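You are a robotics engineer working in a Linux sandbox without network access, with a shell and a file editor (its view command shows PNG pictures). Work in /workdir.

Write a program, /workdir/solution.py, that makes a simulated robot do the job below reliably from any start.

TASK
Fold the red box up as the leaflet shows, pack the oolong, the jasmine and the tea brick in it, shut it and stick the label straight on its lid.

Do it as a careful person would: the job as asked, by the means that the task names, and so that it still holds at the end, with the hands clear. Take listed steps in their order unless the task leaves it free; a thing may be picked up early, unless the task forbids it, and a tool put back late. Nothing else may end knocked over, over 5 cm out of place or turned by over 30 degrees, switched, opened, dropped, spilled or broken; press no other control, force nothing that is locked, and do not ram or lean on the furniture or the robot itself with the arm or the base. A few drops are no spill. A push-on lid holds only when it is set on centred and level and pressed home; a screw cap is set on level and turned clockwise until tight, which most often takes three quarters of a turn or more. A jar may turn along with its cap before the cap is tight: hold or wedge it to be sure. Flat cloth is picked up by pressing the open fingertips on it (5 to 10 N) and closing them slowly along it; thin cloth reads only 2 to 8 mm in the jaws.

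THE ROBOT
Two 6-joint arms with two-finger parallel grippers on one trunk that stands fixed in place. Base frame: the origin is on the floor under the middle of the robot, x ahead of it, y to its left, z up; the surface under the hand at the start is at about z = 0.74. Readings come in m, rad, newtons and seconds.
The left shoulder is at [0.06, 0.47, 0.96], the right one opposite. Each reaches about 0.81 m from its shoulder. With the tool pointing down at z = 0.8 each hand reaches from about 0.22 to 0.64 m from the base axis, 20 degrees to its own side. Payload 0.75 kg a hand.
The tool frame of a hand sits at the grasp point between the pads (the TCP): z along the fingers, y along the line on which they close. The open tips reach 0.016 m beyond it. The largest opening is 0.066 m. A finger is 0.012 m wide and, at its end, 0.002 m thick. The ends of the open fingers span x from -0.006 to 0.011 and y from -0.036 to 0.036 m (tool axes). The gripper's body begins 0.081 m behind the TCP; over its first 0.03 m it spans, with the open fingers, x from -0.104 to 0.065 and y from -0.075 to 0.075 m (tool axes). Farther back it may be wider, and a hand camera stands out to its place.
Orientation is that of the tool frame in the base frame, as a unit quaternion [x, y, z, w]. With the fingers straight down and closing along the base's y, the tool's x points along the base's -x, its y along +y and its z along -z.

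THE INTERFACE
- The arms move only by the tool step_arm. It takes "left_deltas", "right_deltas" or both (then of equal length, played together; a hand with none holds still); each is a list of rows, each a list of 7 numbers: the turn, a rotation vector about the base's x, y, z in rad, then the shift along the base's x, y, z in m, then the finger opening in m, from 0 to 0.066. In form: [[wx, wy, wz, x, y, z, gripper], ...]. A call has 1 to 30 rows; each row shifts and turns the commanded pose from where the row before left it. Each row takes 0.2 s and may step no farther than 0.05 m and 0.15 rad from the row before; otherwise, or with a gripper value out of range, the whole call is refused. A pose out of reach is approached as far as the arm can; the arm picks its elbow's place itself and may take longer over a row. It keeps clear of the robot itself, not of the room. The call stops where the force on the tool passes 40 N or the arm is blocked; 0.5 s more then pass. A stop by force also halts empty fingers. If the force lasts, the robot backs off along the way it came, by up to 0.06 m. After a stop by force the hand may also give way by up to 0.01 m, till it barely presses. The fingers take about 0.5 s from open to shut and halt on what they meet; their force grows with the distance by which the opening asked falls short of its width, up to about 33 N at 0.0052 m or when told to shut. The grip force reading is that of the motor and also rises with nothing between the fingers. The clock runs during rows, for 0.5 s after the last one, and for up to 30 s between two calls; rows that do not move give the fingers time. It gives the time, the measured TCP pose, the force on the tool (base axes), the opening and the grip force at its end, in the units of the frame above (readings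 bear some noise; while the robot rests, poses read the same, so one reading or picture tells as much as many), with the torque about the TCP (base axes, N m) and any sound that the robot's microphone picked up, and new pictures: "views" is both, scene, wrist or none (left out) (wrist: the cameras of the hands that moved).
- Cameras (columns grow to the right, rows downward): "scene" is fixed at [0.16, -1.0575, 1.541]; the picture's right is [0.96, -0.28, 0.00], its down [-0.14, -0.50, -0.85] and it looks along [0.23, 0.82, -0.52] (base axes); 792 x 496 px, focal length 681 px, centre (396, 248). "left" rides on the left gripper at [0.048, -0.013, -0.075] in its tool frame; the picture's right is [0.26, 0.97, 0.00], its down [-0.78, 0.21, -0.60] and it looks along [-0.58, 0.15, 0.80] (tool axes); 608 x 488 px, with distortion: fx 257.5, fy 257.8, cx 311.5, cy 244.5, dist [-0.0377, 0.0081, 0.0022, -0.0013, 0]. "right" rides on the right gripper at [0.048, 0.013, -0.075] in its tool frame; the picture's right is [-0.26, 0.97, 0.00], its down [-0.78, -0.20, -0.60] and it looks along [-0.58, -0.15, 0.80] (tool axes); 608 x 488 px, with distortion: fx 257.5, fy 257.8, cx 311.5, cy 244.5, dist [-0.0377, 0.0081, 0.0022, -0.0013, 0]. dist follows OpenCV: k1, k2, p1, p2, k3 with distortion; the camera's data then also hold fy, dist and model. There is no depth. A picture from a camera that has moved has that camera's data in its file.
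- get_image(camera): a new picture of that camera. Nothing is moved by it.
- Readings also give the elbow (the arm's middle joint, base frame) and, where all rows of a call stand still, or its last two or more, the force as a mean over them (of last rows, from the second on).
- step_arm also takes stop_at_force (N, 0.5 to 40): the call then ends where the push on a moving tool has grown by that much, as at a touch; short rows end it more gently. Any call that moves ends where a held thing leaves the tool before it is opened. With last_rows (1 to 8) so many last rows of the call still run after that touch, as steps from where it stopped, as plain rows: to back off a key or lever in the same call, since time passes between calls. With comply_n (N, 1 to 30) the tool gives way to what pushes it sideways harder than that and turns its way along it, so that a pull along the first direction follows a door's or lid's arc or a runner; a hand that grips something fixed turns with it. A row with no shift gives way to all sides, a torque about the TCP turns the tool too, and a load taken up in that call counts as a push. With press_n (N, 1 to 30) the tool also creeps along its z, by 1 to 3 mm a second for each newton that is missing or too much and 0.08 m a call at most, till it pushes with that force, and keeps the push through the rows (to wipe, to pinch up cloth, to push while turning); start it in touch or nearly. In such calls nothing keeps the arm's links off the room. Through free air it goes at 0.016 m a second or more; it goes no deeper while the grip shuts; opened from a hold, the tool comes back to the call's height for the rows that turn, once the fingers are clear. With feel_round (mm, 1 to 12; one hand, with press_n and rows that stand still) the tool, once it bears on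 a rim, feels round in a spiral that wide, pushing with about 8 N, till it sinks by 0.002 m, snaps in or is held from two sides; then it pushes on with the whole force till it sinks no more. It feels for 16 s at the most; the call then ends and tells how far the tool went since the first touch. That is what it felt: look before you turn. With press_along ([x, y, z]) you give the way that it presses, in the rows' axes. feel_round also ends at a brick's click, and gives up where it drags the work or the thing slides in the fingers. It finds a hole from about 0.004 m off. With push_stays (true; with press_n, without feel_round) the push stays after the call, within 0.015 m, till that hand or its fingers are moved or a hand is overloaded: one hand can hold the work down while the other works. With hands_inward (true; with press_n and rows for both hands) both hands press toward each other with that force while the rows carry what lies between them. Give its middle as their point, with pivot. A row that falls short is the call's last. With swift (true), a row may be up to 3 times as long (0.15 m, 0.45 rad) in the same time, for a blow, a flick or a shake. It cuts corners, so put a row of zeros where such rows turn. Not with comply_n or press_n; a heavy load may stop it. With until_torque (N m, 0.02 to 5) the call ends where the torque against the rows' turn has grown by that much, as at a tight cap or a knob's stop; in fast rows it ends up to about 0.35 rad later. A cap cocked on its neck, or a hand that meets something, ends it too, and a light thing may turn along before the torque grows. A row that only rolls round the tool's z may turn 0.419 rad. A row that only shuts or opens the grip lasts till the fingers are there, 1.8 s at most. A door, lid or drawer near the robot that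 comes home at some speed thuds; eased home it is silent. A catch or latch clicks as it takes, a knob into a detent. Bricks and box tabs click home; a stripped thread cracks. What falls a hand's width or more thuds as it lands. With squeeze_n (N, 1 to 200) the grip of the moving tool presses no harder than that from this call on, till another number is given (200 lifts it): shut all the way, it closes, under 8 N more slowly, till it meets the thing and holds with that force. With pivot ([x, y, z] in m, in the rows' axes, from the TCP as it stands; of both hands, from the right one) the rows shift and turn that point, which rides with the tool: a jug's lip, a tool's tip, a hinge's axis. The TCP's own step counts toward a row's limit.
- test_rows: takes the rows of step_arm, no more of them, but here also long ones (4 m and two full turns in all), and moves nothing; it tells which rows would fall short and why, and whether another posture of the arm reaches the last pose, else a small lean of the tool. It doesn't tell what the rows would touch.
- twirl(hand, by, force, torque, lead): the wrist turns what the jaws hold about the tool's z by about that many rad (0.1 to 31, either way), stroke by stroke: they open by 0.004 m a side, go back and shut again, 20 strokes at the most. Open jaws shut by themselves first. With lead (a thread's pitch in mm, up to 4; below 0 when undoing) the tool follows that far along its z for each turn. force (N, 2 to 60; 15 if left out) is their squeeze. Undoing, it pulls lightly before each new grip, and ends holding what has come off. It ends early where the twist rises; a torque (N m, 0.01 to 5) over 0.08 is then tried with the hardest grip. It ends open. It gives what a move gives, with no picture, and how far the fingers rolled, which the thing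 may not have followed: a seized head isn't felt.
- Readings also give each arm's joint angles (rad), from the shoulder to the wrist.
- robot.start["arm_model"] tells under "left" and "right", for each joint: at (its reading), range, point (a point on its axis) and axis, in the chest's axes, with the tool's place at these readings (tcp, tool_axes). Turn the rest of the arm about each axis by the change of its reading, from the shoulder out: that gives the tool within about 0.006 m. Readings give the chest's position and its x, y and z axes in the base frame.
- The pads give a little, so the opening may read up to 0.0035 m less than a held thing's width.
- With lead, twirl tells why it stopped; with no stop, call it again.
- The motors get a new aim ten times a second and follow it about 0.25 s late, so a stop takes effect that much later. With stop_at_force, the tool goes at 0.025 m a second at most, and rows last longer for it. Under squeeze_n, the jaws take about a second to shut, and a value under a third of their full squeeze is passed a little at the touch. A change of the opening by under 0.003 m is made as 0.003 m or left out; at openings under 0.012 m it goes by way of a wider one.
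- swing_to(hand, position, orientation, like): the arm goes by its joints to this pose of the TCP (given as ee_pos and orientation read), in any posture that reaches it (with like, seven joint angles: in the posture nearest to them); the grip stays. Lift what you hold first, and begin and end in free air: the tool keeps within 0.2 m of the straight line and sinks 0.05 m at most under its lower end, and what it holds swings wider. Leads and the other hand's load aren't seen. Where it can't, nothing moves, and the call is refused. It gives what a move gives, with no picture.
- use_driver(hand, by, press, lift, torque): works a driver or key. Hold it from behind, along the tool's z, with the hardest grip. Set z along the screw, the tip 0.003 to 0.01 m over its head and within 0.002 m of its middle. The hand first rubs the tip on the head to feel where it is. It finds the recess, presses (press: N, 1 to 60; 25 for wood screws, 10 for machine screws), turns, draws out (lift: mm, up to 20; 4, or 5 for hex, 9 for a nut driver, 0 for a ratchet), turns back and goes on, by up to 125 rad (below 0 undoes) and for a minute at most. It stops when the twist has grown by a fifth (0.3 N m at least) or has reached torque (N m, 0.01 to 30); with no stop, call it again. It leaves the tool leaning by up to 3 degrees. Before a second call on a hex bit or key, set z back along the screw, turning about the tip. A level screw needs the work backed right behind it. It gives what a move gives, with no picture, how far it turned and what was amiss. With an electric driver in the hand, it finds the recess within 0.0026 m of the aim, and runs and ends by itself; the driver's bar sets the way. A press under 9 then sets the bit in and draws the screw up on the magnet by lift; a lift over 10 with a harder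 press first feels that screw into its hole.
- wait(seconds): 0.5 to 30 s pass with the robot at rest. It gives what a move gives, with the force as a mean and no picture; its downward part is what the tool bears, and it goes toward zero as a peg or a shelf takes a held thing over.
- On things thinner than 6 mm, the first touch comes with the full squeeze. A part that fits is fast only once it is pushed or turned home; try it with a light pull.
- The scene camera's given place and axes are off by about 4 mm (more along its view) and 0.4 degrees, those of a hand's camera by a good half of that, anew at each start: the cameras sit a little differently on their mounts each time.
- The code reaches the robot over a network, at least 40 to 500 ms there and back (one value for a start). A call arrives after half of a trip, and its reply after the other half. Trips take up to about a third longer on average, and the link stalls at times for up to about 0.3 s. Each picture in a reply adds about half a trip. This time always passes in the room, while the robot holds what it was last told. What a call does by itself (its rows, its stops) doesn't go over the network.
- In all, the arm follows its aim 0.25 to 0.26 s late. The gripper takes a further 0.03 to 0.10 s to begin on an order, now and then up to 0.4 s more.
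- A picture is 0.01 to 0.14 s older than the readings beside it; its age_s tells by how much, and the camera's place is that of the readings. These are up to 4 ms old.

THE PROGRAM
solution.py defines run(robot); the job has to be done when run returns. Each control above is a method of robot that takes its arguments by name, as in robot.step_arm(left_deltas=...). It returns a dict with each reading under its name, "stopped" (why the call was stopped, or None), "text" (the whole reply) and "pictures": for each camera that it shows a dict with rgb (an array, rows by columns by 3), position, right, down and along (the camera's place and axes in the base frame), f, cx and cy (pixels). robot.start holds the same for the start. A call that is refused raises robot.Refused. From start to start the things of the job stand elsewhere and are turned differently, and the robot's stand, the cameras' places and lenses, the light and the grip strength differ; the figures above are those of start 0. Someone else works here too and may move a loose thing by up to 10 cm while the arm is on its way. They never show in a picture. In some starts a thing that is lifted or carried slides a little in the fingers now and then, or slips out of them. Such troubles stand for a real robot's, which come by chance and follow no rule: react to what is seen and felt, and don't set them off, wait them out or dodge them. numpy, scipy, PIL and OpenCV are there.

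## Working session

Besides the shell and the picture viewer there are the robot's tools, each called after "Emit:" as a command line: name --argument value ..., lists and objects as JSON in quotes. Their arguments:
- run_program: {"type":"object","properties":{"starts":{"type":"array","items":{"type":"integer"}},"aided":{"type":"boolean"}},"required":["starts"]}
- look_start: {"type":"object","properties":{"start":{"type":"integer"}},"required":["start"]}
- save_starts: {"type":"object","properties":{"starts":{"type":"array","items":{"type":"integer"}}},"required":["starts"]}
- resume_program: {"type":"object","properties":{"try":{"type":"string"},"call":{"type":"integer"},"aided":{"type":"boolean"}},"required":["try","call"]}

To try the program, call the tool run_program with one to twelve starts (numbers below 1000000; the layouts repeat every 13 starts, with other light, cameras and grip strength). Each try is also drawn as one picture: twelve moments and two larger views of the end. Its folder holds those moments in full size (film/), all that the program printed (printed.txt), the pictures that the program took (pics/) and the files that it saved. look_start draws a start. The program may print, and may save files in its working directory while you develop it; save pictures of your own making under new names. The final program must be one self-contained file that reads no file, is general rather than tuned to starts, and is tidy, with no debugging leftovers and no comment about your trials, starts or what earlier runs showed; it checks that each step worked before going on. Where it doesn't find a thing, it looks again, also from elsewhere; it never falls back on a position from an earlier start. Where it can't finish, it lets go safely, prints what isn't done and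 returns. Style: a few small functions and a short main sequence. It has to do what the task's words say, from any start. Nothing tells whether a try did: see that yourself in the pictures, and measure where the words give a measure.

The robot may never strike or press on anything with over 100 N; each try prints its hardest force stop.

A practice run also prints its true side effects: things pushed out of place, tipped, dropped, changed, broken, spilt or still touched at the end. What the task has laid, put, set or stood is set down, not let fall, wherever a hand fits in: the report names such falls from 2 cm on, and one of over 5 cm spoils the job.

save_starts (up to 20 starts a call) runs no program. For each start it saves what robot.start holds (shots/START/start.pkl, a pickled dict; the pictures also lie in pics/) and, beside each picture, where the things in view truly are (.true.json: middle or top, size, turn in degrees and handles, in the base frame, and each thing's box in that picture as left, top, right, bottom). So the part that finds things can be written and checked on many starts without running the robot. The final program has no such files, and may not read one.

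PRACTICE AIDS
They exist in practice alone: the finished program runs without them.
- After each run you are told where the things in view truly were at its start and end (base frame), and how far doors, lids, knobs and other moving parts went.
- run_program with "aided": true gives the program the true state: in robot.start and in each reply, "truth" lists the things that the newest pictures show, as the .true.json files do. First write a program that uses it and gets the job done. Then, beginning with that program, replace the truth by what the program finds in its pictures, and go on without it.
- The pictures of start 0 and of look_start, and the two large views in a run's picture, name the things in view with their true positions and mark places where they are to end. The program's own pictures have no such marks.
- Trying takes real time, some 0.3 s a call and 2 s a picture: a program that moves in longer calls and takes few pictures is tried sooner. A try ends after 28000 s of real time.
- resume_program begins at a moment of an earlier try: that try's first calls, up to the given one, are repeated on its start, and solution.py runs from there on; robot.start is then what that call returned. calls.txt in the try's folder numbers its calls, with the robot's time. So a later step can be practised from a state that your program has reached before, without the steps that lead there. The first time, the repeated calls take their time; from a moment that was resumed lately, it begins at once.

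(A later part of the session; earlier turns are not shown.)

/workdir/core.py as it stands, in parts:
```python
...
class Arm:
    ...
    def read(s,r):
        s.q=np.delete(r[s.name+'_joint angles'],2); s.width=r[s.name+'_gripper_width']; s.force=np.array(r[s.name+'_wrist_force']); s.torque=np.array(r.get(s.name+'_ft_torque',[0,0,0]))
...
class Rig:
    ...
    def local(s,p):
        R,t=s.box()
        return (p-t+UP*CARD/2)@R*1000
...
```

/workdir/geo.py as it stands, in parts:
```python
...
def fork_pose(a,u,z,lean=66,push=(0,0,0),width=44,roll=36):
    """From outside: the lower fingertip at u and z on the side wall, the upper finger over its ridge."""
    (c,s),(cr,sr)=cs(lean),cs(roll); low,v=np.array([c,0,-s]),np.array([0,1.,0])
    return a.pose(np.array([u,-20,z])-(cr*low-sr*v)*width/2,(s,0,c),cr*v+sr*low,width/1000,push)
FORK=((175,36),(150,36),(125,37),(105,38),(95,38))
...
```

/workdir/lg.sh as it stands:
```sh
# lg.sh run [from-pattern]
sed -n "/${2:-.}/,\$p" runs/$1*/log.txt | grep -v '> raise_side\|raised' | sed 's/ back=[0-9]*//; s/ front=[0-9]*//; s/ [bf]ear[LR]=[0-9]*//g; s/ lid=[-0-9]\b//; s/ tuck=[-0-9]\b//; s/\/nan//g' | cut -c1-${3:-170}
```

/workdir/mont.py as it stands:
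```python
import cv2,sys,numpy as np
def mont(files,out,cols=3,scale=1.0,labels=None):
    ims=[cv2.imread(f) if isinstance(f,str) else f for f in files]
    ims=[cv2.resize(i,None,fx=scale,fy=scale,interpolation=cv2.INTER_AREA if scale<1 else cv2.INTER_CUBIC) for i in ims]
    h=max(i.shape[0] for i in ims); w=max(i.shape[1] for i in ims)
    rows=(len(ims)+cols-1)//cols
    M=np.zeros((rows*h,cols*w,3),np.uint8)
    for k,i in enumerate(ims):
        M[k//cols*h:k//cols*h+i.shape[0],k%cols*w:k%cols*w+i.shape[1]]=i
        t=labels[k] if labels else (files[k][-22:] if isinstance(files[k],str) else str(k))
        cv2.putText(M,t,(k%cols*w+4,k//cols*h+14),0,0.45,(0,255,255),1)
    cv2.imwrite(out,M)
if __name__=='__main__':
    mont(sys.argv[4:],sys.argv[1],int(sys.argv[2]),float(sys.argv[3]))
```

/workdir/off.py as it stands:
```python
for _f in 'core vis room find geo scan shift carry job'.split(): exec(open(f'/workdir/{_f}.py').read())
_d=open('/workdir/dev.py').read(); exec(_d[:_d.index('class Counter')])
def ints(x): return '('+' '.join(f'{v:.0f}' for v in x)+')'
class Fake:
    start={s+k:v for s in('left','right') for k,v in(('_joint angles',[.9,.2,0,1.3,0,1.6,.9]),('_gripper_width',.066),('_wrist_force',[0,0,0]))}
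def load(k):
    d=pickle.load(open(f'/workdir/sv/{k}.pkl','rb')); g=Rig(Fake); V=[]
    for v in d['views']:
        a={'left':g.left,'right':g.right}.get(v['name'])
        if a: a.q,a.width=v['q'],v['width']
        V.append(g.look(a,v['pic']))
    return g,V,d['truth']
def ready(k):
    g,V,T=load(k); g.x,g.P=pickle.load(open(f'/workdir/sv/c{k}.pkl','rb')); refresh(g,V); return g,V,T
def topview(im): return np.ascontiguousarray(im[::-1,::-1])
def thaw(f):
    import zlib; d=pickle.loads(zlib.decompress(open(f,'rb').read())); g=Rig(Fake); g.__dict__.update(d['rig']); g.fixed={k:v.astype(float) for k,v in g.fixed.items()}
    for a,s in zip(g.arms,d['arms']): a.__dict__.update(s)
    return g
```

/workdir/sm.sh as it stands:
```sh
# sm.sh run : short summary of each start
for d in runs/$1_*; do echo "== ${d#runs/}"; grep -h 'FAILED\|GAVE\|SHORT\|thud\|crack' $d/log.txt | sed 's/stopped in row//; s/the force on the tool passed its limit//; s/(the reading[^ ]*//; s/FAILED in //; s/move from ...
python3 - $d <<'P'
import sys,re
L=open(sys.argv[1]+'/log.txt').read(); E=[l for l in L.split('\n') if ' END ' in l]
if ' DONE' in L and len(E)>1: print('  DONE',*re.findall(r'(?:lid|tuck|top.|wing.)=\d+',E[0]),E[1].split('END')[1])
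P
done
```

```bash
cd /workdir; sh sm.sh 099 150 8
```

```text
== 099_start52
745 tuck_in : the right hand cannot reach [435.  28. 778.] r(12 77 83)e(2 2 6)w0.0
751 FAILED swing refused right 
758 tuck_in : the right hand cannot reach [436.  27. 778.] r(8 74 82)e(-2 -1 4)w0.0
767 insist : the lid does not stay shut 
793 travel : the right hand cannot make the [442.  27. 818.] 
809 insist : the lid does not stay shut 
809 GAVE UP Failed('the lid does not stay shut') ['persist:1286', 'shut_lid:1218', 'insist:987']
== 099_start53
474 fit : the box is not to be seen 
484 see : the box has moved l(-52 37 100)e(2 -1 7)w40.3
512 insist : the box does not slide back 
520 travel : the right hand cannot make the [ 99. 283. 870.] 
520 GAVE UP Failed('the right hand cannot make the [ 99. 283. 870.]') ['insist:986', 'side_latched:1155', 'travel:487', 'posture:109']
== 099_start54
  DONE lid=91 topL=92 topR=91 tuck=88 wingL=98 wingR=97  oolon(46 -7 21 103 0) jasmi(4 27 21 -174 0) tea b(-47 5 14 89 0) label(19 -1 52 0 3)
== 099_start55
257 SHORT left  meet the robot's body; short by 0.005 m and 0.0 rad) (38 23 0 138 -68 -34 -71) (60 47 0 79 -0 35 4)
264 pinch : a hand falls short of its aim l(-124 -80 34)e(0 0 0)w2.0 r(-4 -12 6)e(3 -2 1)w4.9
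265 SHORT left  meet the robot's body; short by 0.016 m and 0.035 rad) (40 24 0 137 -67 -33 -69) (60 47 0 79 -0 35 4)
290 pinch : a hand falls short of its aim l(-88 -70 22)e(0 0 0)w2.9 r(4 -10 6)e(6 -0 1)w3.5
291 SHORT left  meet the robot's body; short by 0.026 m and 0.052 rad) (45 29 0 130 -62 -31 -70) (59 46 0 79 0 35 2)
307 pull :  4 (left hand):  at 40 N  l(-113 23 6)e(0 0 0)w0.0 r(114 35 5)e(0 0 0)w0.0
718 SHORT left  meet the robot's body; short by 0.012 m and 0.052 rad) (59 21 0 125 -49 30 -76) (53 11 0 101 1 65 -14)
718 carry : a hand falls short of its aim l(-171 -28 34)e(0 0 0)w44.4
  DONE lid=92 topL=92 topR=92 tuck=88 wingL=99 wingR=97  oolon(44 -8 21 82 0) jasmi(6 26 21 -115 0) tea b(-47 7 14 91 0) label(21 -1 52 0 3)
== 099_start56
720 crease_lid : a wing is not between the fingers l(-64 47 122)e(1 -2 -2)w0.0 r(65 50 125)e(0 1 1)w8.4
734 travel : the left hand cannot make the [387. 106. 876.] 
770 insist : a flap of the lid does not fold in 
786 travel : the left hand cannot make the [455.  48. 876.] 
829 insist : a flap of the lid does not fold in 
837 insist : the lid does not bend 
850 travel : the left hand cannot make the [531. -72. 876.] 
888 insist : a flap of the lid does not fold in 
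== 099_start57
  DONE lid=92 topL=92 topR=92 tuck=88 wingL=100 wingR=96  oolon(41 -19 21 -75 0) jasmi(6 25 21 -17 0) tea b(-45 10 14 89 0) label(18 -2 52 1 3)
== 099_start58
914 SHORT left  meet the robot's body; short by 0.004 m and 0.017 rad) (72 36 0 96 -43 36 14) (40 59 0 59 57 62 160)
  DONE lid=91 topL=92 topR=92 tuck=88 wingL=98 wingR=98  oolon(52 -17 21 -141 0) jasmi(3 26 21 -63 0) tea b(-46 -3 14 -88 0) label(20 -0 52 0 2)
== 099_start59
748 pinch :  r(67 52 87)e(-1 2 -1)w0.0
783 insist : a flap of the lid does not fold in 
796 pinch :  r(67 48 88)e(-1 0 -0)w39.5
806 crease_lid : the right hand cannot reach [404.  47. 864.] l(-117 60 133)e(-2 -2 -4)w46.7 r(115 61 132)e(1 -0 -4)w44.5
808 back_off : the right hand cannot reach [433.   7. 872.] r(115 62 132)e(1 -0 -5)w44.5
810 GAVE UP Failed('the right hand cannot reach [435.   7. 872.]') ['_snapping:1408', '_loud:1371', 'move:162', 'plan:79']
== 099_start60
  DONE lid=91 topL=92 topR=91 tuck=88 wingL=98 wingR=99  oolon(44 -19 21 110 0) jasmi(9 25 21 -86 0) tea b(-44 4 14 -89 0) label(21 -0 52 0 3)
== 099_start61
  DONE lid=91 topL=92 topR=92 tuck=88 wingL=99 wingR=98  oolon(43 -14 21 116 0) jasmi(2 26 21 -129 0) tea b(-48 4 14 -90 0) label(21 -1 52 -1 2)
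== 099_start62
215 SHORT left  meet the robot's body; short by 0.003 m and 0.0 rad) (37 26 0 136 -67 -35 -72) (58 46 0 79 2 37 -3)
912 pack_tea : the tea brick cannot be put aside 
1170 GAVE UP Failed('the tea brick cannot be put aside') ['persist:1286', 'pack_tea:972', 'pack:967', 'park:952']
== 099_start63
107 pull :  3 (left hand):  at 40 N  l(-58 123 8)e(0 0 0)w0.0 r(60 -41 10)e(0 0 0)w0.0
593 SHORT left  meet the other arm; short by 0.009 m and 0.0 rad) (65 45 0 63 -20 65 -107) (53 12 0 99 -0 67 -19)
  DONE lid=91 topL=93 topR=92 tuck=88 wingL=98 wingR=98  oolon(42 -10 21 25 0) jasmi(5 27 21 -171 0) tea b(-42 6 14 -91 0) label(20 -0 52 0 2)
```

```bash
cd /workdir && f(){ sh lg.sh "$@" | sed 's/ \(top\|inner\|outer\)[LR]=[0-9]*//g'; }; echo 52; f 099_start52 'STEP 7' 190 | head -17; echo 56; f 099_start56 'STEP 7' 190 | head -20;  echo 59; f 099_start59 'STEP 7' 190 | head -24
```

```text
52
609 STEP 7 folding the flaps of the lid
609  > push_tuck
611   see 0.59 r box(365 35 -95) err(-1 -0 1)
629  * tuck tuck=138 box(366 32 -95) err(-2 3 1) tilt2 l(-28 38 134)e(-3 10 7)w0.0 r(69 54 86)e(1 3 -1)w2.2
636   fit 0.75 tuck=72/80 box(367 32 -94) err(10 0 0)
636  > push_wing left
638   see 0.79 r tuck=72/80 box(367 32 -94) err(9 -1 -0)
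657  * wingL tuck=72 wingL=69 box(371 9 -85) err(5 22 -9) tilt2 l(-76 45 116)e(-19 18 0)w0.0
666   fit 0.72 tuck=64/692 box(362 32 -82) err(2 1 0)
666  > push_wing left
688  * wingL tuck=64 wingL=144 box(363 31 -82) err(-0 2 -0) l(-59 30 118)e(-2 3 3)w0.0
697   fit 0.73 tuck=61/641 box(363 31 -82) err(1 1 -0)
697  > push_wing right
715  * wingR tuck=62 wingL=86 wingR=154 box(362 30 -83) err(3 0 1) r(53 28 117)e(-4 1 2)w0.0
724   fit 0.71 tuck=60/632 box(362 30 -83) err(2 1 0) !wingR=82/92
724 STEP 8 shutting the lid
724  > crease_lid
56
622 STEP 7 folding the flaps of the lid
622  > push_tuck
642  * tuck tuck=146 box(361 28 -94) err(2 2 1) l(-29 36 132)e(-4 8 5)w0.0 r(67 52 88)e(-1 1 -0)w2.1
649   fit 0.83 tuck=84/86 box(362 27 -93) err(7 3 2)
649  > push_wing left
671  * wingL tuck=84 wingL=69 box(351 2 -82) err(18 30 -9) tilt2 l(-71 43 117)e(-14 15 2)w0.0
681   fit 0.82 tuck=78/782 box(347 16 -77) err(4 2 1) !wingL=82/39
681  > push_wing right
701  * wingR tuck=67 wingL=39 wingR=156 box(352 19 -80) err(-0 1 4) r(54 30 119)e(-3 3 4)w0.0
709   fit 0.80 tuck=65/681 box(351 18 -80) err(3 2 1) !wingR=82/93 !wingL=82/39
709 STEP 8 shutting the lid
709  > crease_lid
720  * pinched  l(-64 47 122)e(1 -2 -2)w0.0 r(65 50 125)e(0 1 1)w8.4
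720 FAILED in crease_lid : a wing is not between the fingers l(-64 47 122)e(1 -2 -2)w0.0 r(65 50 125)e(0 1 1)w8.4
720  > back_off left
722  > back_off right
728   fit 0.792/-1 tuck=68/68 box(404 -73 -54) err(3 2 -0) !wingR=82/102
728  > crease_lid
728  > push_wing left
734 FAILED in travel : the left hand cannot make the move from [387. 106. 876.] 
59
628 STEP 7 folding the flaps of the lid
628  > push_tuck
630   fit 0.66 box(359 36 -93) err(-0 -2 2)
630   see 0.65 r box(359 36 -93) err(-0 -2 2)
652  * tuck tuck=135 box(352 35 -93) err(7 -1 2) tilt4 l(-28 45 144)e(-3 17 17)w0.0 r(70 52 85)e(2 0 -3)w2.7
659   fit 0.77 tuck=48/79 box(356 36 -92) err(6 2 1)
659  > push_tuck
661   see 0.65 r box(356 36 -92) err(4 4 -1)
680  * tuck tuck=140 box(357 35 -93) err(3 5 0) tilt2 l(-26 31 129)e(-1 3 2)w0.0 r(68 54 89)e(0 2 1)w2.1
687   fit 0.78 tuck=75/83 box(357 35 -93) err(9 3 1)
687  > push_wing left
689   see 0.84 r tuck=75/83 box(357 35 -93) err(6 5 1)
706  * wingL tuck=74 wingL=149 box(357 35 -93) err(6 5 1) l(-56 28 118)e(1 1 2)w0.0
715   fit 0.77 tuck=64/73 box(357 35 -93) err(9 3 1)
715  > push_wing right
717   see 0.81 l tuck=64/73 box(357 35 -93) err(5 2 0)
735  * wingR tuck=63 wingR=145 box(358 41 -96) err(4 -4 3) r(55 27 117)e(-2 -1 2)w0.0
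744   fit 0.77 tuck=60/67 box(357 39 -96) err(10 2 0)
744 STEP 8 shutting the lid
744  > crease_lid
744  > push_tuck
746   see 0.75 r box(357 39 -96) err(5 4 -1)
748 FAILED in pinch : the card is not between the fingers r(67 52 87)e(-1 2 -1)w0.0
748  > back_off left
```

```bash
cd /workdir && ls runs/099_start52/o06[0-6]* runs/099_start56/o06[2-8]*; python3 mont.py v/a.png 1 1 runs/099_start52/o0636.jpg runs/099_start59/o0659.jpg; grep -h "636 \|659 " runs/099_start5[29]/log.txt | grep fit; cat vis.py | sed -n 20,133p
```

```text
runs/099_start52/o0609.jpg
runs/099_start52/o0636.jpg
runs/099_start52/o0666.jpg
runs/099_start56/o0622.jpg
runs/099_start56/o0649.jpg
runs/099_start56/o0681.jpg
636   fit 0.75 tuck=72/80 lid=4/nan box(367 32 -94) err(10 0 0)
659   fit 0.77 tuck=48/79 lid=1/nan box(356 36 -92) err(6 2 1)
def panel_poses(ang):
    T={}
    for n,(par,piv,axis,_) in PANELS.items():
        if par is None: T[n]=(np.eye(3),np.zeros(3)); continue
        Rp,tp=T[par]; a=np.radians(ang.get(n,0.)); R=rx(a*axis[0]) if axis[0] else ry(a*axis[1]); c=np.array([*piv,0])/1000
        T[n]=(Rp@R,tp+Rp@(c-R@c))
    return T
def _samples(step=4.):
    S=[]
    for k,(n,(_,_,_,poly)) in enumerate(PANELS.items()):
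        P=np.array(poly,float)
        for a,b in zip(P,np.roll(P,-1,0)):
            L=np.linalg.norm(b-a)
            if L<3: continue
            m=max(1,int(L/step)); t=(b-a)/L
            for f in (np.arange(m)+.5)/m: S.append([k,*((a+f*(b-a))/1000),*t])
    return np.array(S)
SAMPLES=_samples(); SK=SAMPLES[:,0].astype(int)
def model_points(ang):
    T=panel_poses(ang); Rs=np.array([T[n][0] for n in PANELS])[SK]; ts=np.array([T[n][1] for n in PANELS])[SK]
    return ts+np.einsum('nij,nj->ni',Rs[:,:,:2],SAMPLES[:,1:3]),np.einsum('nij,nj->ni',Rs[:,:,:2],SAMPLES[:,3:5]),Rs[:,:,2]
class View:
    def __init__(s,pic):
        s.rgb=np.asarray(pic['rgb']); s.p=np.array(pic['position'],float)
        U,_,Vt=np.linalg.svd(np.array([pic['right'],pic['down'],pic['along']]).T); s.R=U@Vt
        s.f=np.array([pic['f'],pic.get('fy',pic['f'])]); s.c=np.array([pic['cx'],pic['cy']])-0.5; s.dist=pic.get('dist',[0]*5)
        s.h,s.w=s.rgb.shape[:2]
        im=cv2.GaussianBlur(s.rgb.astype(np.float32),(0,0),0.8); s.im=im
        r,g,b=np.moveaxis(im+6,2,0)
        s.redness=np.log(r/g)-0.35*np.log(g/b)
        s.bright=im.max(2); s.lit=((s.bright>42)|((s.bright>20)&(s.redness>0.65))).astype(np.uint8); s.hidden=np.zeros((s.h,s.w),np.uint8)
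    def hull(s,points):
        mask=np.zeros((s.h,s.w),np.uint8)
        return cv2.fillConvexPoly(mask,cv2.convexHull(np.clip(s.project(points),-1e4,1e4).astype(np.int32)),1)
    def classify(s,contents):
        """Mark what is red with 1 and what is plainly not the box or in it with -1, at a quarter of the size."""
        kind=np.where(s.redness>0.43,1.,np.where((s.bright>70)&(contents==0),-1.,0.))*s.lit*(s.hidden==0)
        s.kind=cv2.resize(kind.astype(np.float32),(s.w//4,s.h//4),interpolation=cv2.INTER_AREA)
    def pix(s,Q):
        z=np.maximum(Q[...,2],0.005); x=Q[...,0]/z; y=Q[...,1]/z; k1,k2,p1,p2,_=s.dist
        r=np.minimum(x*x+y*y,4.); g=1+k1*r+k2*r*r
        cx,cy=np.clip(x,-2,2),np.clip(y,-2,2)
        return np.stack([x*g+2*p1*cx*cy+p2*(r+2*cx*cx),y*g+p1*(r+2*cy*cy)+2*p2*cx*cy],-1)*s.f+s.c
    def project(s,P): return s.pix((np.asarray(P)-s.p)@s.R)
    def rays(s,px):
        px=np.asarray(px,float).reshape(-1,2); t=(px-s.c)/s.f; x=t.copy()
        for _ in range(6): x+=t-(s.pix(np.c_[x,np.ones(len(x))])-s.c)/s.f
        return np.c_[x,np.ones(len(x))]@s.R.T
    def on_plane(s,px,z):
        d=s.rays(px); return s.p+d*((z-s.p[2])/d[:,2])[:,None]
def sample(img,px):
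    return cv2.remap(img,px[...,0].astype(np.float32),px[...,1].astype(np.float32),cv2.INTER_LINEAR,borderMode=cv2.BORDER_REPLICATE)
def silhouette(view,Q,N):
    m=np.zeros((view.h,view.w),np.uint8)
    for side in (-1,0,1):
        q=Q+side*N*CARD/2; px=np.clip(view.pix(q)*8,-1e5,1e5).astype(np.int32)
        for k in range(len(PANELS)):
            a=px[(SK==k)&(q[:,2]>0.01)]
            if len(a)>2: cv2.fillPoly(m,[a],1,shift=3)
    return m
def edge_matches(view,A,o,ang,reach):
    P,T,N=model_points(ang); Q,T,N=P@A.T+o,T@A.T,N@A.T
    px=view.pix(Q); t=view.pix(Q+T*1e-3)-px; t/=np.linalg.norm(t,axis=1)[:,None]+1e-9
    n=np.c_[t[:,1],-t[:,0]]
    n*=-np.sign(((view.pix(Q+np.cross(N,T)*1e-3)-px)*n).sum(1))[:,None]
    side=np.sign(((view.pix(Q+N*1e-3)-px)*n).sum(1))
    px=view.pix(Q+side[:,None]*N*CARD/2)
    i=np.flatnonzero((Q[:,2]>0.02)&(px>3).all(1)&(px<[view.w-4,view.h-4]).all(1))
    if len(i): i=i[sample(silhouette(view,Q,N).astype(np.float32),px[i,None]+n[i,None]*np.array([2.2,3.5,5.])[:,None]).max(1)<0.3]
    if len(i)==0: return i,side[i],n[i],px[i]
    d=np.arange(-reach-4,reach+4.1,1.); line=px[i,None]+n[i,None]*d[:,None]
    red=sample(view.redness,line)
    lit=(sample(view.lit,line)>0)&(sample(view.hidden,line)==0)&(line>0).all(2)&(line<[view.w-1,view.h-1]).all(2)
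    a,b=red[:,:-8],red[:,8:]; slope=np.maximum(red[:,3:-5]-red[:,5:-3],0)
    good=(np.maximum(a,red[:,2:-6])>0.5)&(np.minimum(b,red[:,6:-2])<0.36)&(a>0.36)&lit[:,:-8]&lit[:,8:]
    score=np.where(good,slope/(1+(d[4:-4]/reach)**2),0)
    j=score.argmax(1); found=score.max(1)>0.04
    w=np.where(np.abs(np.arange(score.shape[1])-j[:,None])<=2,slope**2,0)+1e-12
    off=(w*d[4:-4]).sum(1)/w.sum(1)
    i,off=i[found],off[found]
    return i,side[i],n[i],px[i]+n[i]*off[:,None]
def fit_box(view,A0,o0,S,ang,free):
    """Box pose in the camera's axes and the free fold angles, from the red outline."""
    names=list(free); x=np.zeros(6+len(names)); prior=np.zeros((len(x),len(x)))
    prior[:6,:6]=np.linalg.inv(S); prior[6:,6:]=np.diag([free[n]**-2. for n in names]); eps=np.r_[[1e-5]*6,[1e-3]*len(names)]
    def state(x):
        D=expm(x[:3])
        return D@A0,D@o0+x[3:6],{**ang,**{n:ang.get(n,0)+x[6+k] for k,n in enumerate(names)}}
    for reach in (36,28,20,14,10,7,5,4,3):
        i,side,n,tgt=edge_matches(view,*state(x),reach)
        if len(i)<12: return None
        def res(x):
            A,o,a=state(x); P,_,N=model_points(a)
            return ((view.pix((P[i]+side[:,None]*N[i]*CARD/2)@A.T+o)-tgt)*n).sum(1)
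        r0=res(x); J=np.stack([(res(x+d)-r0)/e for e,d in zip(eps,np.diag(eps))],1); dx=np.zeros(len(x))
        for it in range(5):
            c=max(0.8,reach/(2+it)); w=1/(1+((r0+J@dx)/c)**2)**2/(c*c*8)
            H=J.T@(J*w[:,None])+prior; dx=-np.linalg.solve(H,J.T@(w*r0)+prior@x)
        x=x+dx; r=r0+J@dx
    A,o,a=state(x); cov=np.linalg.inv(H)
    return dict(A=A,o=o,ang=a,n=int((np.abs(r)<1.5).sum()),rms=float(np.sqrt(np.mean(np.minimum(r*r,4)))),cov=cov,x=x,sd={n:cov[6+k,6+k]**.5 for k,n in enumerate(names)})
def _corners(poly,step=20.):
    P=np.array(poly,float)
    return np.vstack([np.linspace(a,b,int(np.linalg.norm(b-a)/step)+1,endpoint=False) for a,b in zip(P,np.roll(P,-1,0))])/1000
CORNERS={n:_corners(p[3]) for n,p in PANELS.items()}
def cover(view,A,o,poses):
    """The box as this view would show it, at a quarter of the picture's size."""
    m=np.zeros(view.kind.shape,np.uint8)
    Q=np.vstack([CORNERS[n]@R[:,:2].T+t for n,(R,t) in poses.items()])@A.T+o
    px=np.clip((view.pix(Q)-1.5)*2,-1e5,1e5).astype(np.int32); k=0
    for C in CORNERS.values():
        a=px[k:k+len(C)][Q[k:k+len(C),2]>0.01]; k+=len(C)
        if len(a)>2: cv2.fillPoly(m,[a],1,shift=3)
    return m
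```

View /workdir/v/a.png

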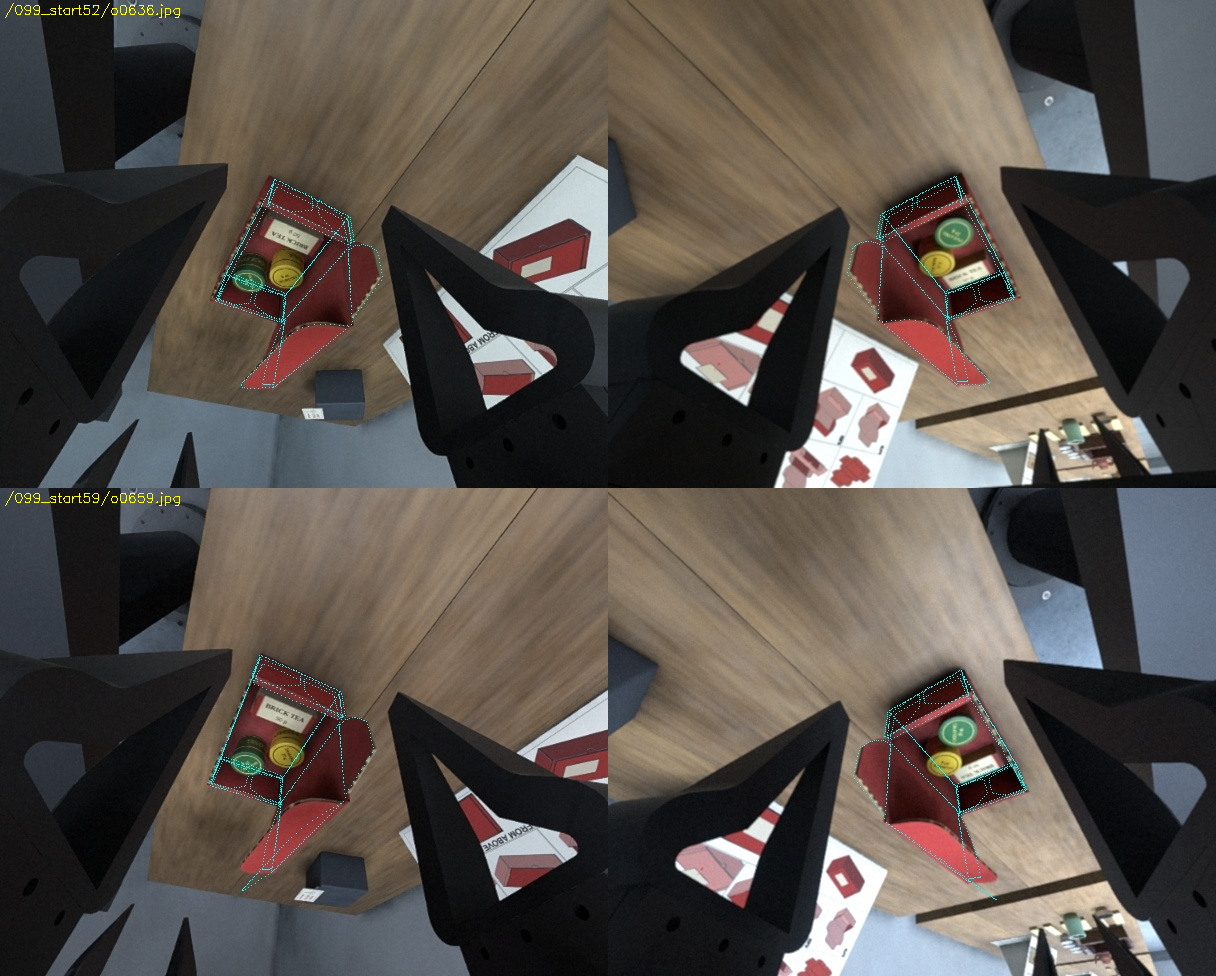

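```bash
cd /workdir && echo 53; sh lg.sh 099_start53 'STEP 5' 210 | head -22; echo 55; sh lg.sh 099_start55 'STEP 3' 170 | grep -v SHORT | head -14; grep -h goal runs/099_start{55,62}/log.txt; echo 62; sh lg.sh 099_start62 'STEP 6' 150 | head -34
```

```text
53
368 STEP 5 rolling the side walls in
368  > centre_box
370   see 0.73 l/75 box(363 60 -95) err(3 -5 0)
375   see 0.95 r innerR=20/20 box(360 61 -95) err(4 -3 -0)
386  > fork_side right
387   see 0.96 r outerR=51 topR=4/-0 innerR=27/26 box(356 58 -96) err(4 -4 0) tilt3
396  * fork innerR=26 topR=12 box(359 69 -96) err(1 -15 0) l(-80 56 86)e(-9 0 -2)w1.9 r(87 -7 47)e(-0 -0 7)w44.8
398  > latch_side right
402   see 0.71 l box(352 110 -102) err(8 -56 6)
406  * bent innerR=57 outerR=68 topR=18 box(351 101 -100) err(9 -47 4) tilt24 l(70 -15 35)e(6 3 20)w5.4 r(84 -7 44)e(-3 0 6)w43.8
408  * poke innerR=51 outerR=67 topR=24 box(349 99 -98) err(11 -45 2) tilt24 l(73 -14 34)e(6 4 19)w5.4 r(85 -5 44)e(-1 2 6)w43.2
410  * poke innerR=49 outerR=67 topR=27 box(349 97 -97) err(11 -43 1) tilt24 l(74 -12 34)e(4 6 18)w5.4 r(86 -3 45)e(-1 4 7)w43.2
412  * poke innerR=45 outerR=66 topR=32 box(347 96 -96) err(13 -42 0) tilt24 l(76 -11 34)e(4 7 17)w5.4 r(87 -2 45)e(0 5 6)w43.2
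414  * poke innerR=41 outerR=65 topR=36 box(346 95 -95) err(14 -41 -1) tilt24 l(77 -10 33)e(2 8 16)w5.4 r(87 -1 45)e(1 6 6)w42.9
416  * poke innerR=38 outerR=65 topR=39 box(345 94 -94) err(15 -40 -2) tilt24 l(79 -9 33)e(-0 9 16)w5.4 r(88 0 44)e(1 7 6)w42.9
418  * poke innerR=34 outerR=64 topR=43 box(344 93 -93) err(16 -39 -3) tilt24 l(81 -8 33)e(-1 10 15)w5.1 r(89 2 45)e(3 9 6)w42.6
420  * down innerR=35 outerR=62 topR=45 box(343 92 -93) err(17 -38 -3) tilt24 l(82 -8 32)e(-0 10 14)w3.8 r(90 2 42)e(4 9 6)w45.4
422  * down innerR=34 outerR=60 topR=48 box(343 92 -92) err(17 -38 -4) tilt24 l(82 -7 32)e(0 11 14)w3.2 r(92 1 40)e(5 8 4)w45.8
424  * down innerR=32 outerR=43 topR=68 box(342 93 -92) err(18 -39 -4) tilt23 l(82 -7 31)e(0 11 13)w2.9 r(98 2 28)e(11 9 -9)w45.1
426  * down innerR=34 outerR=36 topR=73 box(342 93 -92) err(18 -39 -4) tilt23 l(83 -8 31)e(1 10 12)w3.5 r(101 1 22)e(14 8 -14)w44.5
428  * down innerR=34 outerR=34 topR=73 box(341 93 -92) err(19 -39 -4) tilt24 l(84 -9 31)e(2 9 12)w3.5 r(102 -0 21)e(15 7 -15)w42.9
430  * eased innerR=20 outerR=47 topR=72 box(340 94 -92) err(20 -40 -4) tilt24 l(85 -8 31)e(3 10 13)w3.5 r(96 0 31)e(9 7 -8)w42.2
55
249 STEP 3 raising the long walls
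249  > lift_wall -1
256   see 0.95 l/29 box(359 19 -94) err(-2 -2 -1)
258   see 0.94 l/29 box(359 19 -94) err(-2 -4 -0)
264 FAILED in move from pinch : a hand falls short of its aim l(-124 -80 34)e(0 0 0)w2.0 r(-4 -12 6)e(3 -2 1)w4.9
264  > back_off left
266  > back_off right
274   fit 0.89/30 box(360 19 -94) err(-0 -4 -0)
274  > lift_wall -1
282   see 0.95 l/30 box(360 18 -94) err(-0 -3 0)
284   see 0.95 l/30 box(360 18 -94) err(0 -0 0)
290 FAILED in move from pinch : a hand falls short of its aim l(-88 -70 22)e(0 0 0)w2.9 r(4 -10 6)e(6 -0 1)w3.5
290  > back_off left
292  > back_off right
29 goal (359 29) edge 0.185 l(461 -390 298) o(265 318 0) t(526 264 7) j(385 312 0)
29 goal (368 34) edge 0.185 l(473 -388 293) o(380 302 0) t(480 276 28) j(387 225 0)
62
591 STEP 6 packing the tea
594   fit 0.99 box(367 31 -95) err(4 0 0)
594  grasp oolong (353 -9) 13 (240 -185 20)
596   look oolong 3 (420 447 0) (4 2 758 -34 0)
608   look oolong 3 (352 -12 -180) (1 1 761 -99 0)
611   fit 0.98 box(365 28 -94) err(1 1 0)
611  grasp jasmine (386 25) 6 (220 -184 25)
613   look jasmine 2 (553 387 0) (3 2 758 -168 0)
625   look jasmine 9 (390 17 -180) (2 -0 761 149 0)
628   fit 0.97 box(365 28 -94) err(1 1 1)
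628  grasp tea brick (372 74) 8 (211 -183 20)
630   look tea brick 2 (521 499 31) (2 4 751 -149 0)
645   look tea brick None (372 74 -183) (-2 -4 754 175 0)
645  > seek left tea brick
650   look tea brick None (372 74 -183) (-2 -4 754 175 0)
666   fit 0.96 box(363 35 -95) err(5 1 -0)
666  grasp tea brick (375 80) -50 (-112 -185 20)
666  grasp tea brick (550 400) -50 (-112 240 0)
666  > fetch tea brick
669   look tea brick None (664 114 -112) (290 36 754 175 0)
669  > seek left tea brick
673   look tea brick None (664 114 -112) (290 36 754 175 0)
691  > seek left tea brick
695   look tea brick None (561 175 -112) (187 97 754 175 0)
707  grasp tea brick (550 400) -50 (-112 240 0)
707  > fetch tea brick
710   look tea brick None (672 115 -112) (298 37 754 175 0)
710  > seek left tea brick
714   look tea brick None (672 115 -112) (298 37 754 175 0)
732  > seek left tea brick
736   look tea brick None (568 175 -112) (194 97 754 175 0)
748  grasp tea brick (550 400) -50 (-112 240 0)
748  > fetch tea brick
751   look tea brick None (679 114 -112) (305 36 754 175 0)
```

```bash
cd /workdir && ls runs/099_start53/m03[89]* runs/099_start53/m040*; grep -h "\* fork" runs/099_*/log.txt | sed 's/ back=[0-9]*//; s/ front=[0-9]*//; s/ [bf]ear[LR]=[0-9]*//g' | cut -c1-150; sed -n '/STEP 5/,$p' runs/099_start53/log.txt | sed -n 3,10p | cut -c1-220; python3 mont.py v/a.png 3 .75 runs/099_start53/m0395r_fork.jpg $(ls runs/099_start60/m*r_fork.jpg | head -1) runs/099_start53/m0405l_bent.jpg
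```

```text
runs/099_start53/m0382r_raised.jpg
runs/099_start53/m0395r_fork.jpg
runs/099_start53/m0405l_bent.jpg
runs/099_start53/m0407l_poke.jpg
runs/099_start53/m0409l_poke.jpg
383  * fork innerR=97 topR=16 box(365 45 -96) err(-2 -3 1) l(-69 54 87)e(-4 1 -1)w2.0 r(87 -6 43)e(0 1 4)w45.9
478  * fork innerL=97 innerR=86 topL=17 topR=93 box(370 31 -94) err(4 1 -0) l(-89 -3 41)e(-2 4 2)w46.9 r(69 49 87)e(4 1 -1)w2.0
396  * fork innerR=26 topR=12 box(359 69 -96) err(1 -15 0) l(-80 56 86)e(-9 0 -2)w1.9 r(87 -7 47)e(-0 -0 7)w44.8
367  * fork innerR=98 topR=14 box(363 43 -97) err(-0 -4 2) l(-73 54 87)e(-7 -1 -1)w2.1 r(86 -5 43)e(-1 2 4)w46.0
456  * fork innerL=100 topL=15 topR=93 box(369 30 -94) err(6 3 1) l(-90 -4 42)e(-3 3 3)w46.2 r(69 49 88)e(3 1 1)w1.9
554  * fork innerR=97 topR=14 box(354 34 -95) err(-4 -7 1) l(-73 55 87)e(-3 -3 -1)w1.7 r(85 -6 44)e(-2 1 4)w45.5
641  * fork innerL=100 topL=15 topR=93 box(358 28 -93) err(-2 1 0) l(-89 -5 41)e(-2 2 2)w45.8 r(69 53 88)e(2 -1 -0)w2.0
420  * fork innerR=95 topR=15 box(363 34 -96) err(-0 -2 1) l(-71 53 87)e(-3 -4 -1)w2.1 r(84 -5 43)e(-3 2 4)w45.8
498  * fork innerL=95 innerR=85 topL=20 topR=94 box(361 33 -97) err(4 4 -0) l(-90 -3 41)e(-3 4 2)w45.6 r(71 52 86)e(3 1 -2)w2.1
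444  * fork innerR=99 topR=13 box(367 41 -95) err(-2 -1 1) l(-70 50 88)e(-4 -2 0)w1.8 r(86 -3 44)e(-1 4 5)w45.2
534  * fork innerL=96 topL=18 topR=94 box(372 28 -92) err(1 3 -1) l(-90 -4 42)e(-3 3 3)w44.7 r(69 50 86)e(3 -0 -2)w2.0
467  * fork innerR=98 topR=12 box(380 52 -96) err(-7 -12 1) l(-76 57 87)e(-6 -4 -1)w1.9 r(85 -5 43)e(-2 2 3)w45.8
559  * fork innerR=86 topL=21 topR=94 box(389 40 -94) err(-1 -1 0) l(-90 -4 43)e(-3 3 4)w46.2 r(72 50 85)e(2 -2 -3)w1.9
430  * fork innerR=102 topR=10 box(365 40 -95) err(2 -2 0) l(-74 53 86)e(-6 -2 -1)w2.1 r(85 -4 43)e(-2 3 3)w46.2
503  * fork innerL=93 topL=22 topR=93 box(362 39 -97) err(4 5 0) l(-89 -3 41)e(-2 4 2)w46.5 r(70 53 89)e(1 -0 1)w2.1
375  * fork innerR=102 topR=10 box(368 67 -95) err(1 -7 1) l(-69 51 87)e(-6 0 -1)w1.9 r(85 -6 44)e(-2 1 5)w45.9
452  * fork innerL=97 topL=14 topR=93 box(368 65 -97) err(2 -2 -0) l(-90 -2 43)e(-3 5 3)w46.0 r(70 50 86)e(4 1 -2)w1.9
538  * fork innerL=72 topL=74 topR=93 box(359 62 -92) err(8 -1 -1) l(-89 -6 38)e(-2 1 -2)w46.8 r(66 44 87)e(1 -2 -1)w2.1
352  * fork innerR=100 topR=12 box(361 46 -95) err(-2 -6 1) l(-72 56 87)e(-4 -2 -1)w1.8 r(86 -5 44)e(-1 2 5)w45.8
424  * fork innerL=96 topL=17 topR=93 box(359 45 -96) err(2 1 -0) l(-88 -4 43)e(-1 4 3)w45.3 r(72 50 86)e(1 -1 -2)w1.8
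438  * fork innerR=84 topR=18 box(366 42 -95) err(6 -3 -0) l(-72 47 89)e(-4 -1 1)w1.9 r(85 -6 46)e(-2 1 6)w45.7
528  * fork innerL=99 innerR=86 topL=15 topR=93 box(366 30 -93) err(3 2 1) l(-90 -5 42)e(-3 2 3)w45.6 r(67 51 87)e(2 0 -1)w1.9
437  * fork innerR=99 topR=13 box(368 42 -95) err(2 -2 0) l(-73 51 86)e(-6 -2 -2)w1.9 r(85 -4 43)e(-1 3 4)w45.1
527  * fork innerR=86 topL=23 topR=93 box(366 26 -93) err(6 3 -1) l(-89 -2 43)e(-3 5 4)w44.8 r(66 48 87)e(2 -1 -1)w1.9
370   see 0.73 l back=75/75 box(363 60 -95) err(3 -5 0)
373  > raise_side right
375   see 0.95 r innerR=20/20 box(360 61 -95) err(4 -3 -0)
383  * raised fearR=94 innerR=17 box(358 58 -95) err(6 -0 -0) tilt3 l(-69 51 87)e(-3 -2 -1)w1.9 r(93 -19 83)e(4 -0 -2)w1.9
386  > fork_side right
387   see 0.96 r outerR=51/nan topR=4/-0 innerR=27/26 box(356 58 -96) err(4 -4 0) tilt3
396  * fork bearR=114 fearR=106 innerR=26 topR=12 box(359 69 -96) err(1 -15 0) l(-80 56 86)e(-9 0 -2)w1.9 r(87 -7 47)e(-0 -0 7)w44.8
398  > latch_side right
```

View /workdir/v/a.png

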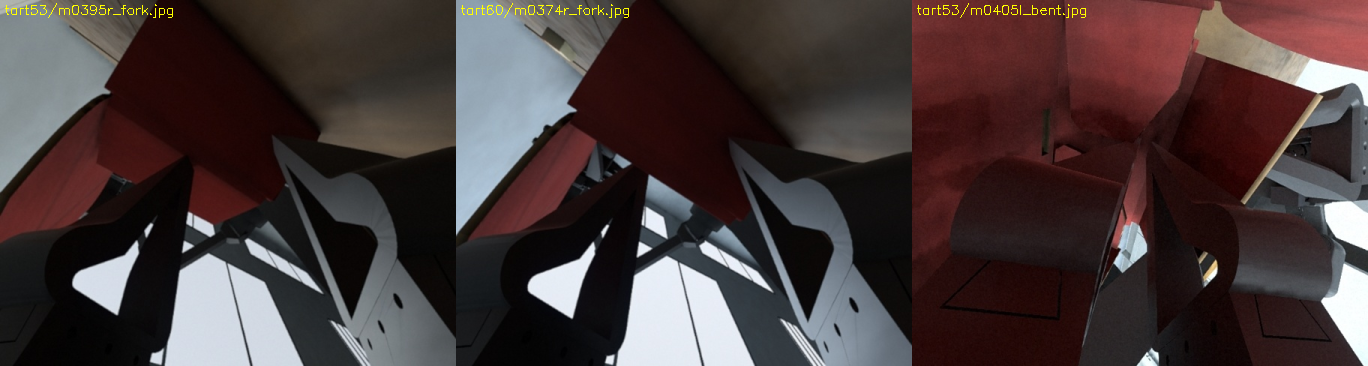

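```bash
cd /workdir && grep -h "\* raised" runs/09[79]_*/log.txt | sed 's/ back=[0-9]*//; s/ front=[0-9]*//; s/ [bf]ear[LR]=[0-9]*//g; s/\(inner\|top\|outer\).=[-0-9]* //g; s/box([^)]*) //' | grep tilt | cut -c1-150; grep -h "\* raised" runs/09[79]_*/log.txt | wc -l;  grep -h "\* raised" runs/099_start5[24567]/log.txt | sed 's/ back=[0-9]*//; s/ front=[0-9]*//; s/ [bf]ear[LR]=[0-9]*//g; s/box([^)]*) //' | cut -c1-150; cat > t.py <<'E'
exec(open('/workdir/off.py').read())
g=thaw('runs/099_start53/ck_5.pkl'); a=g.right
for k in FORK:
    p,R=fork_pose(a,*k)[:2]; print(k,[ints(g.local(p+s*R[:,1]*.022)) for s in (1,-1)])
E
python3 t.py; cat find.py
```

```text
358  * raised lid=2 err(5 -4 -1) tilt2 l(-69 48 87)e(-2 -4 -1)w1.8 r(92 -17 84)e(2 2 -2)w1.8
557  * raised err(8 -4 -2) tilt2 l(-93 -24 83)e(-3 -0 -3)w1.9 r(66 52 91)e(1 3 4)w1.9
592  * raised err(3 -3 0) tilt2 l(-96 -19 84)e(-6 0 -2)w2.0 r(67 53 90)e(0 0 3)w2.0
393  * raised lid=2 err(3 1 -0) tilt2 l(-70 50 89)e(-4 0 1)w1.9 r(93 -20 84)e(3 0 -2)w1.9
479  * raised lid=2 err(2 -1 -0) tilt3 l(-91 -19 83)e(-2 1 -3)w1.9 r(68 54 86)e(1 1 -1)w1.9
495  * raised err(2 4 1) tilt2 l(-68 47 88)e(-1 -1 -0)w1.8 r(92 -24 83)e(3 1 -3)w1.8
556  * raised err(0 -4 -1) tilt2 l(-91 -25 82)e(-3 -2 -4)w1.9 r(68 50 90)e(0 0 2)w1.9
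498  * raised err(4 -3 -1) tilt2 l(-91 -21 80)e(-4 1 -6)w1.9 r(70 52 90)e(2 1 2)w1.9
373  * raised err(-0 3 0) tilt2 l(-66 52 88)e(-1 -1 0)w2.0 r(94 -19 83)e(3 -0 -3)w2.0
466  * raised lid=2 err(3 -0 -1) tilt3 l(-93 -23 80)e(-4 1 -5)w2.0 r(69 50 89)e(2 0 1)w2.0
383  * raised err(6 -0 -0) tilt3 l(-69 51 87)e(-3 -2 -1)w1.9 r(93 -19 83)e(4 -0 -2)w1.9
446  * raised err(4 3 -1) tilt2 l(-93 -22 83)e(-4 -0 -3)w1.9 r(69 53 90)e(2 2 2)w1.9
485  * raised err(5 2 0) tilt2 l(-92 -20 81)e(-4 1 -5)w2.1 r(71 54 86)e(3 2 -1)w2.1
523  * raised err(1 -0 -0) tilt2 l(-94 -21 82)e(-4 -1 -4)w1.8 r(68 51 87)e(2 -1 -1)w1.8
454  * raised err(-4 -5 -0) tilt2 l(-72 53 87)e(-4 -4 -0)w1.9 r(91 -15 82)e(4 0 -4)w1.9
548  * raised lid=3 err(-2 -1 -1) tilt4 l(-89 -20 82)e(-4 -1 -4)w1.9 r(73 55 87)e(3 1 -1)w1.9
493  * raised lid=2 err(3 1 -1) tilt2 l(-92 -17 83)e(-3 1 -3)w2.1 r(69 56 89)e(2 1 1)w2.1
440  * raised err(-1 -2 -0) tilt2 l(-93 -21 81)e(-4 -1 -5)w1.9 r(71 52 86)e(3 1 -2)w1.9
413  * raised err(0 -1 -1) tilt2 l(-88 -21 80)e(-5 -1 -6)w1.8 r(73 53 87)e(1 -0 -0)w1.8
514  * raised err(5 -1 -1) tilt3 l(-94 -22 81)e(-3 0 -5)w1.9 r(65 50 88)e(0 -1 0)w1.9
41
373  * raised innerR=16 err(-0 3 0) tilt2 l(-66 52 88)e(-1 -1 0)w2.0 r(94 -19 83)e(3 -0 -3)w2.0
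466  * raised innerL=17 innerR=86 lid=2 outerL=87 topR=93 err(3 -0 -1) tilt3 l(-93 -23 80)e(-4 1 -5)w2.0 r(69 50 89)e(2 0 1)w2.0
357  * raised innerR=17 err(4 3 0) l(-68 50 87)e(-3 -2 -1)w1.9 r(93 -20 81)e(2 -0 -4)w1.9
446  * raised innerL=20 outerL=86 topR=93 err(4 3 -1) tilt2 l(-93 -22 83)e(-4 -0 -3)w1.9 r(69 53 90)e(2 2 2)w1.9
544  * raised innerR=18 err(-3 -4 1) l(-70 52 87)e(-2 -3 -1)w1.7 r(88 -18 82)e(2 -0 -4)w1.7
630  * raised innerL=24 innerR=86 outerL=83 topR=93 err(-1 2 -1) l(-92 -18 84)e(-4 1 -2)w1.7 r(69 54 88)e(2 0 0)w1.7
410  * raised innerR=24 outerR=83 err(2 0 1) l(-69 52 87)e(-3 -3 -1)w2.1 r(91 -17 87)e(2 1 1)w2.1
485  * raised innerL=16 innerR=85 topR=94 err(5 2 0) tilt2 l(-92 -20 81)e(-4 1 -5)w2.1 r(71 54 86)e(3 2 -1)w2.1
432  * raised innerR=17 err(2 5 -0) l(-64 46 88)e(-0 -4 1)w1.8 r(93 -22 83)e(2 1 -3)w1.8
523  * raised innerL=16 topR=94 err(1 -0 -0) tilt2 l(-94 -21 82)e(-4 -1 -4)w1.8 r(68 51 87)e(2 -1 -1)w1.8
(175, 36) ['(175 -20 36)', '(161 6 69)']
(150, 36) ['(150 -20 36)', '(136 6 69)']
(125, 37) ['(125 -20 37)', '(111 6 70)']
(105, 38) ['(105 -20 38)', '(91 6 71)']
(95, 38) ['(95 -20 38)', '(81 6 71)']
# ---------------------------------------------------------------- finding things
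SIZE={'oolong':(.046,.046,.036),'jasmine':(.046,.046,.036),'tea brick':(.076,.032,.022),'label':(.074,.046,.075)}
CELL=.005
def plan_grid(middle,half,cell):
    return np.stack(np.meshgrid(*[m+cell*np.arange(-round(h/cell),round(h/cell)+1) for m,h in zip(middle,half)],indexing='ij'),-1)
PLAN=plan_grid((.5,0),(.4,.7),CELL)
def plan_view(view,image,plan=PLAN,height=0.):
    """The image as it lies on a level over the table, seen from above, and where the view shows that level."""
    Q=(np.dstack([plan,np.full(plan.shape[:2],TABLE+height)])-view.p)@view.R; px=view.pix(Q)
    shown=(Q[...,2]>.04)&(px>2).all(2)&(px<[view.w-3,view.h-3]).all(2)&(sample(view.hidden,px)==0)
    return sample(image,px)*shown,shown.astype(np.float32)
def mosaic(views,shade,plan=PLAN,height=0.):
    """The mean of a shade over the views that show each place; steep views count most."""
    total,weight=0,1e-4
    for v in views:
        image,shown=plan_view(v,v.shades[shade],plan,height); rise=v.p[2]-TABLE-height
        steep=(rise**2/(rise**2+((plan-v.p[:2])**2).sum(2))).astype(np.float32)**2
        total,weight=total+image*steep,weight+shown*steep
    return total/weight,weight
def ramp(x,lo,hi): return np.clip((x-lo)/(hi-lo),0,1).astype(np.float32)
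def shade(view):
    """How far each pixel is red, green, yellow, pale or wooden, judged against the wood in the same picture."""
    light=np.log(view.im+6); r,g,b=np.moveaxis(light,2,0); lit=view.bright>42
    wooden=lit&(view.redness<.33)&(r>b+.1)&(r>g+.02)&(view.hidden==0)
    r,g,b=np.moveaxis(light-np.median(light[wooden] if wooden.any() else light[0],0),2,0)
    view.shades={'red':ramp(view.redness,.3,.5)*lit,'green':ramp(g-r,.2,.36)*ramp(g-b,-.3,-.15),'yellow':ramp(g-b,.2,.42)*ramp(g-r,.3,.2)*ramp(g-r,-.3,-.15),
                 'pale':ramp(b,.35,.62),'wood':ramp(np.abs(g-r),.12,.06)*ramp(np.abs(g-b),.2,.12)*ramp(np.abs(b),.7,.5)}
    view.shades['oolong']=np.maximum(view.shades['green'],.5*view.shades['pale'])
    view.shades['jasmine']=np.maximum(view.shades['yellow'],.5*view.shades['pale'])
def stamp(outlines,cell,n):
    """Outlines drawn into a square of cells around their origin."""
    m=np.zeros((2*n+1,2*n+1),np.uint8)
    for C in outlines: cv2.fillPoly(m,[np.round((C/cell+n)[:,::-1]*8).astype(np.int32)],255,shift=3)
    return m.astype(np.float32)/255
def slide(image,kernel): return cv2.filter2D(image,-1,kernel/kernel.sum(),borderType=cv2.BORDER_CONSTANT)
def turned(points,yaw): return np.asarray(points)@rz(yaw)[:2,:2].T
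def oblong(u0,u1,half): return np.array([(u0,-half),(u1,-half),(u1,half),(u0,half)])
def best_of(scores,plan):
    """The highest score with its place and turn, from a picture of scores for each turn."""
    yaw=max(scores,key=lambda k:scores[k].max())
    return scores[yaw].max(),np.r_[plan.reshape(-1,2)[scores[yaw].argmax()],yaw]
def spot_blank(views):
    red,weight=mosaic(views,'red'); votes=(2*red-1)*np.minimum(weight*5,1)
    return best_of({yaw:slide(votes,stamp([turned(C,yaw) for C in CORNERS.values()],CELL,55)) for yaw in np.radians(range(-180,180,5))},PLAN)
def spot(views,name,plan,allowed=1.,yaws=range(0,180,10)):
    """Where the top of a thing stands out most from what lies around it."""
    l,w,h=SIZE[name]; cell=plan[1,0,0]-plan[0,0,0]; n=int(.06/cell); rim=.008
    image,weight=mosaic(views,name if l==w else 'pale',plan,h); shown=np.minimum(weight*8,1)
    def contrast(top,inner,outer):
        inside=stamp([top],cell,n); ring=stamp([outer],cell,n)-stamp([inner],cell,n)
        return slide(image*shown,inside)-slide(image*shown,ring)/(slide(shown,ring)+.05)
    if l==w:
        disc=np.array([cs(a) for a in range(0,360,15)])*l/2; middle=plan.mean((0,1))
        smear=np.mean([(v.p[:2]-middle)*h/(v.p[2]-TABLE) for v in views],0) if len(views)<3 else np.zeros(2)
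        def outline(disc): return cv2.convexHull(np.vstack([disc,disc+smear]).astype(np.float32))[:,0]
        return best_of({0.:contrast(disc,outline(disc),outline(disc*(1+2*rim/l)))*allowed},plan)
    red=mosaic(views,'red',plan,h)[0]*shown; scores={}; end=l/2-.008*(name=='tea brick')
    for yaw in np.radians(yaws):
        top=turned(oblong(-end,end,w/2),yaw)
        scores[yaw]=contrast(top,top,turned(oblong(-end-rim,end+rim,w/2+rim),yaw))*allowed
        if end<l/2: scores[yaw]*=.75+.25*slide(red,stamp([turned(oblong(k*end,k*l/2,w/2),yaw) for k in (1,-1)],cell,n))
    return best_of(scores,plan)
def spot_closely(views,name,place,reach=.02):
    """The same on a fine grid around a place."""
    if reach>.02: place=spot(views,name,plan_grid(place[:2],(reach+.05,)*2,.003))[1]
    plan=plan_grid(place[:2],(.07,.07),.001)
    return spot(views,name,plan,np.abs(plan-place[:2]).max(2)<.02,np.degrees(place[2])+np.arange(-12,13,1.5))
def map_table(views):
    """The table's near edge, its free top and the foot of the leaflet."""
    wood,red,pale=(mosaic(views,name)[0] for name in ('wood','red','pale')); y=PLAN[0,:,1]
    edge=PLAN[np.argmax(np.median(np.maximum(wood,red)[:,np.abs(y)<.4],1)>.5),0,0]
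    sheet=cv2.morphologyEx(((pale>.55)&(PLAN[...,0]>edge+.2)&(np.abs(y)<.4)).astype(np.uint8),cv2.MORPH_OPEN,np.ones((1,9)))
    count,parts,stats,_=cv2.connectedComponentsWithStats(sheet); foot=np.zeros((0,2))
    if count>1:
        sheet=parts==1+stats[1:,cv2.CC_STAT_AREA].argmax(); columns=np.flatnonzero(sheet.any(0))
        foot=PLAN[sheet.argmax(0)[columns],columns]
    top=cv2.morphologyEx((np.maximum(wood,red)>.5).astype(np.uint8),cv2.MORPH_CLOSE,np.ones((17,17)))
    return edge,(top>0)&(PLAN[...,0]>edge)&(np.abs(y)<.62),foot
```

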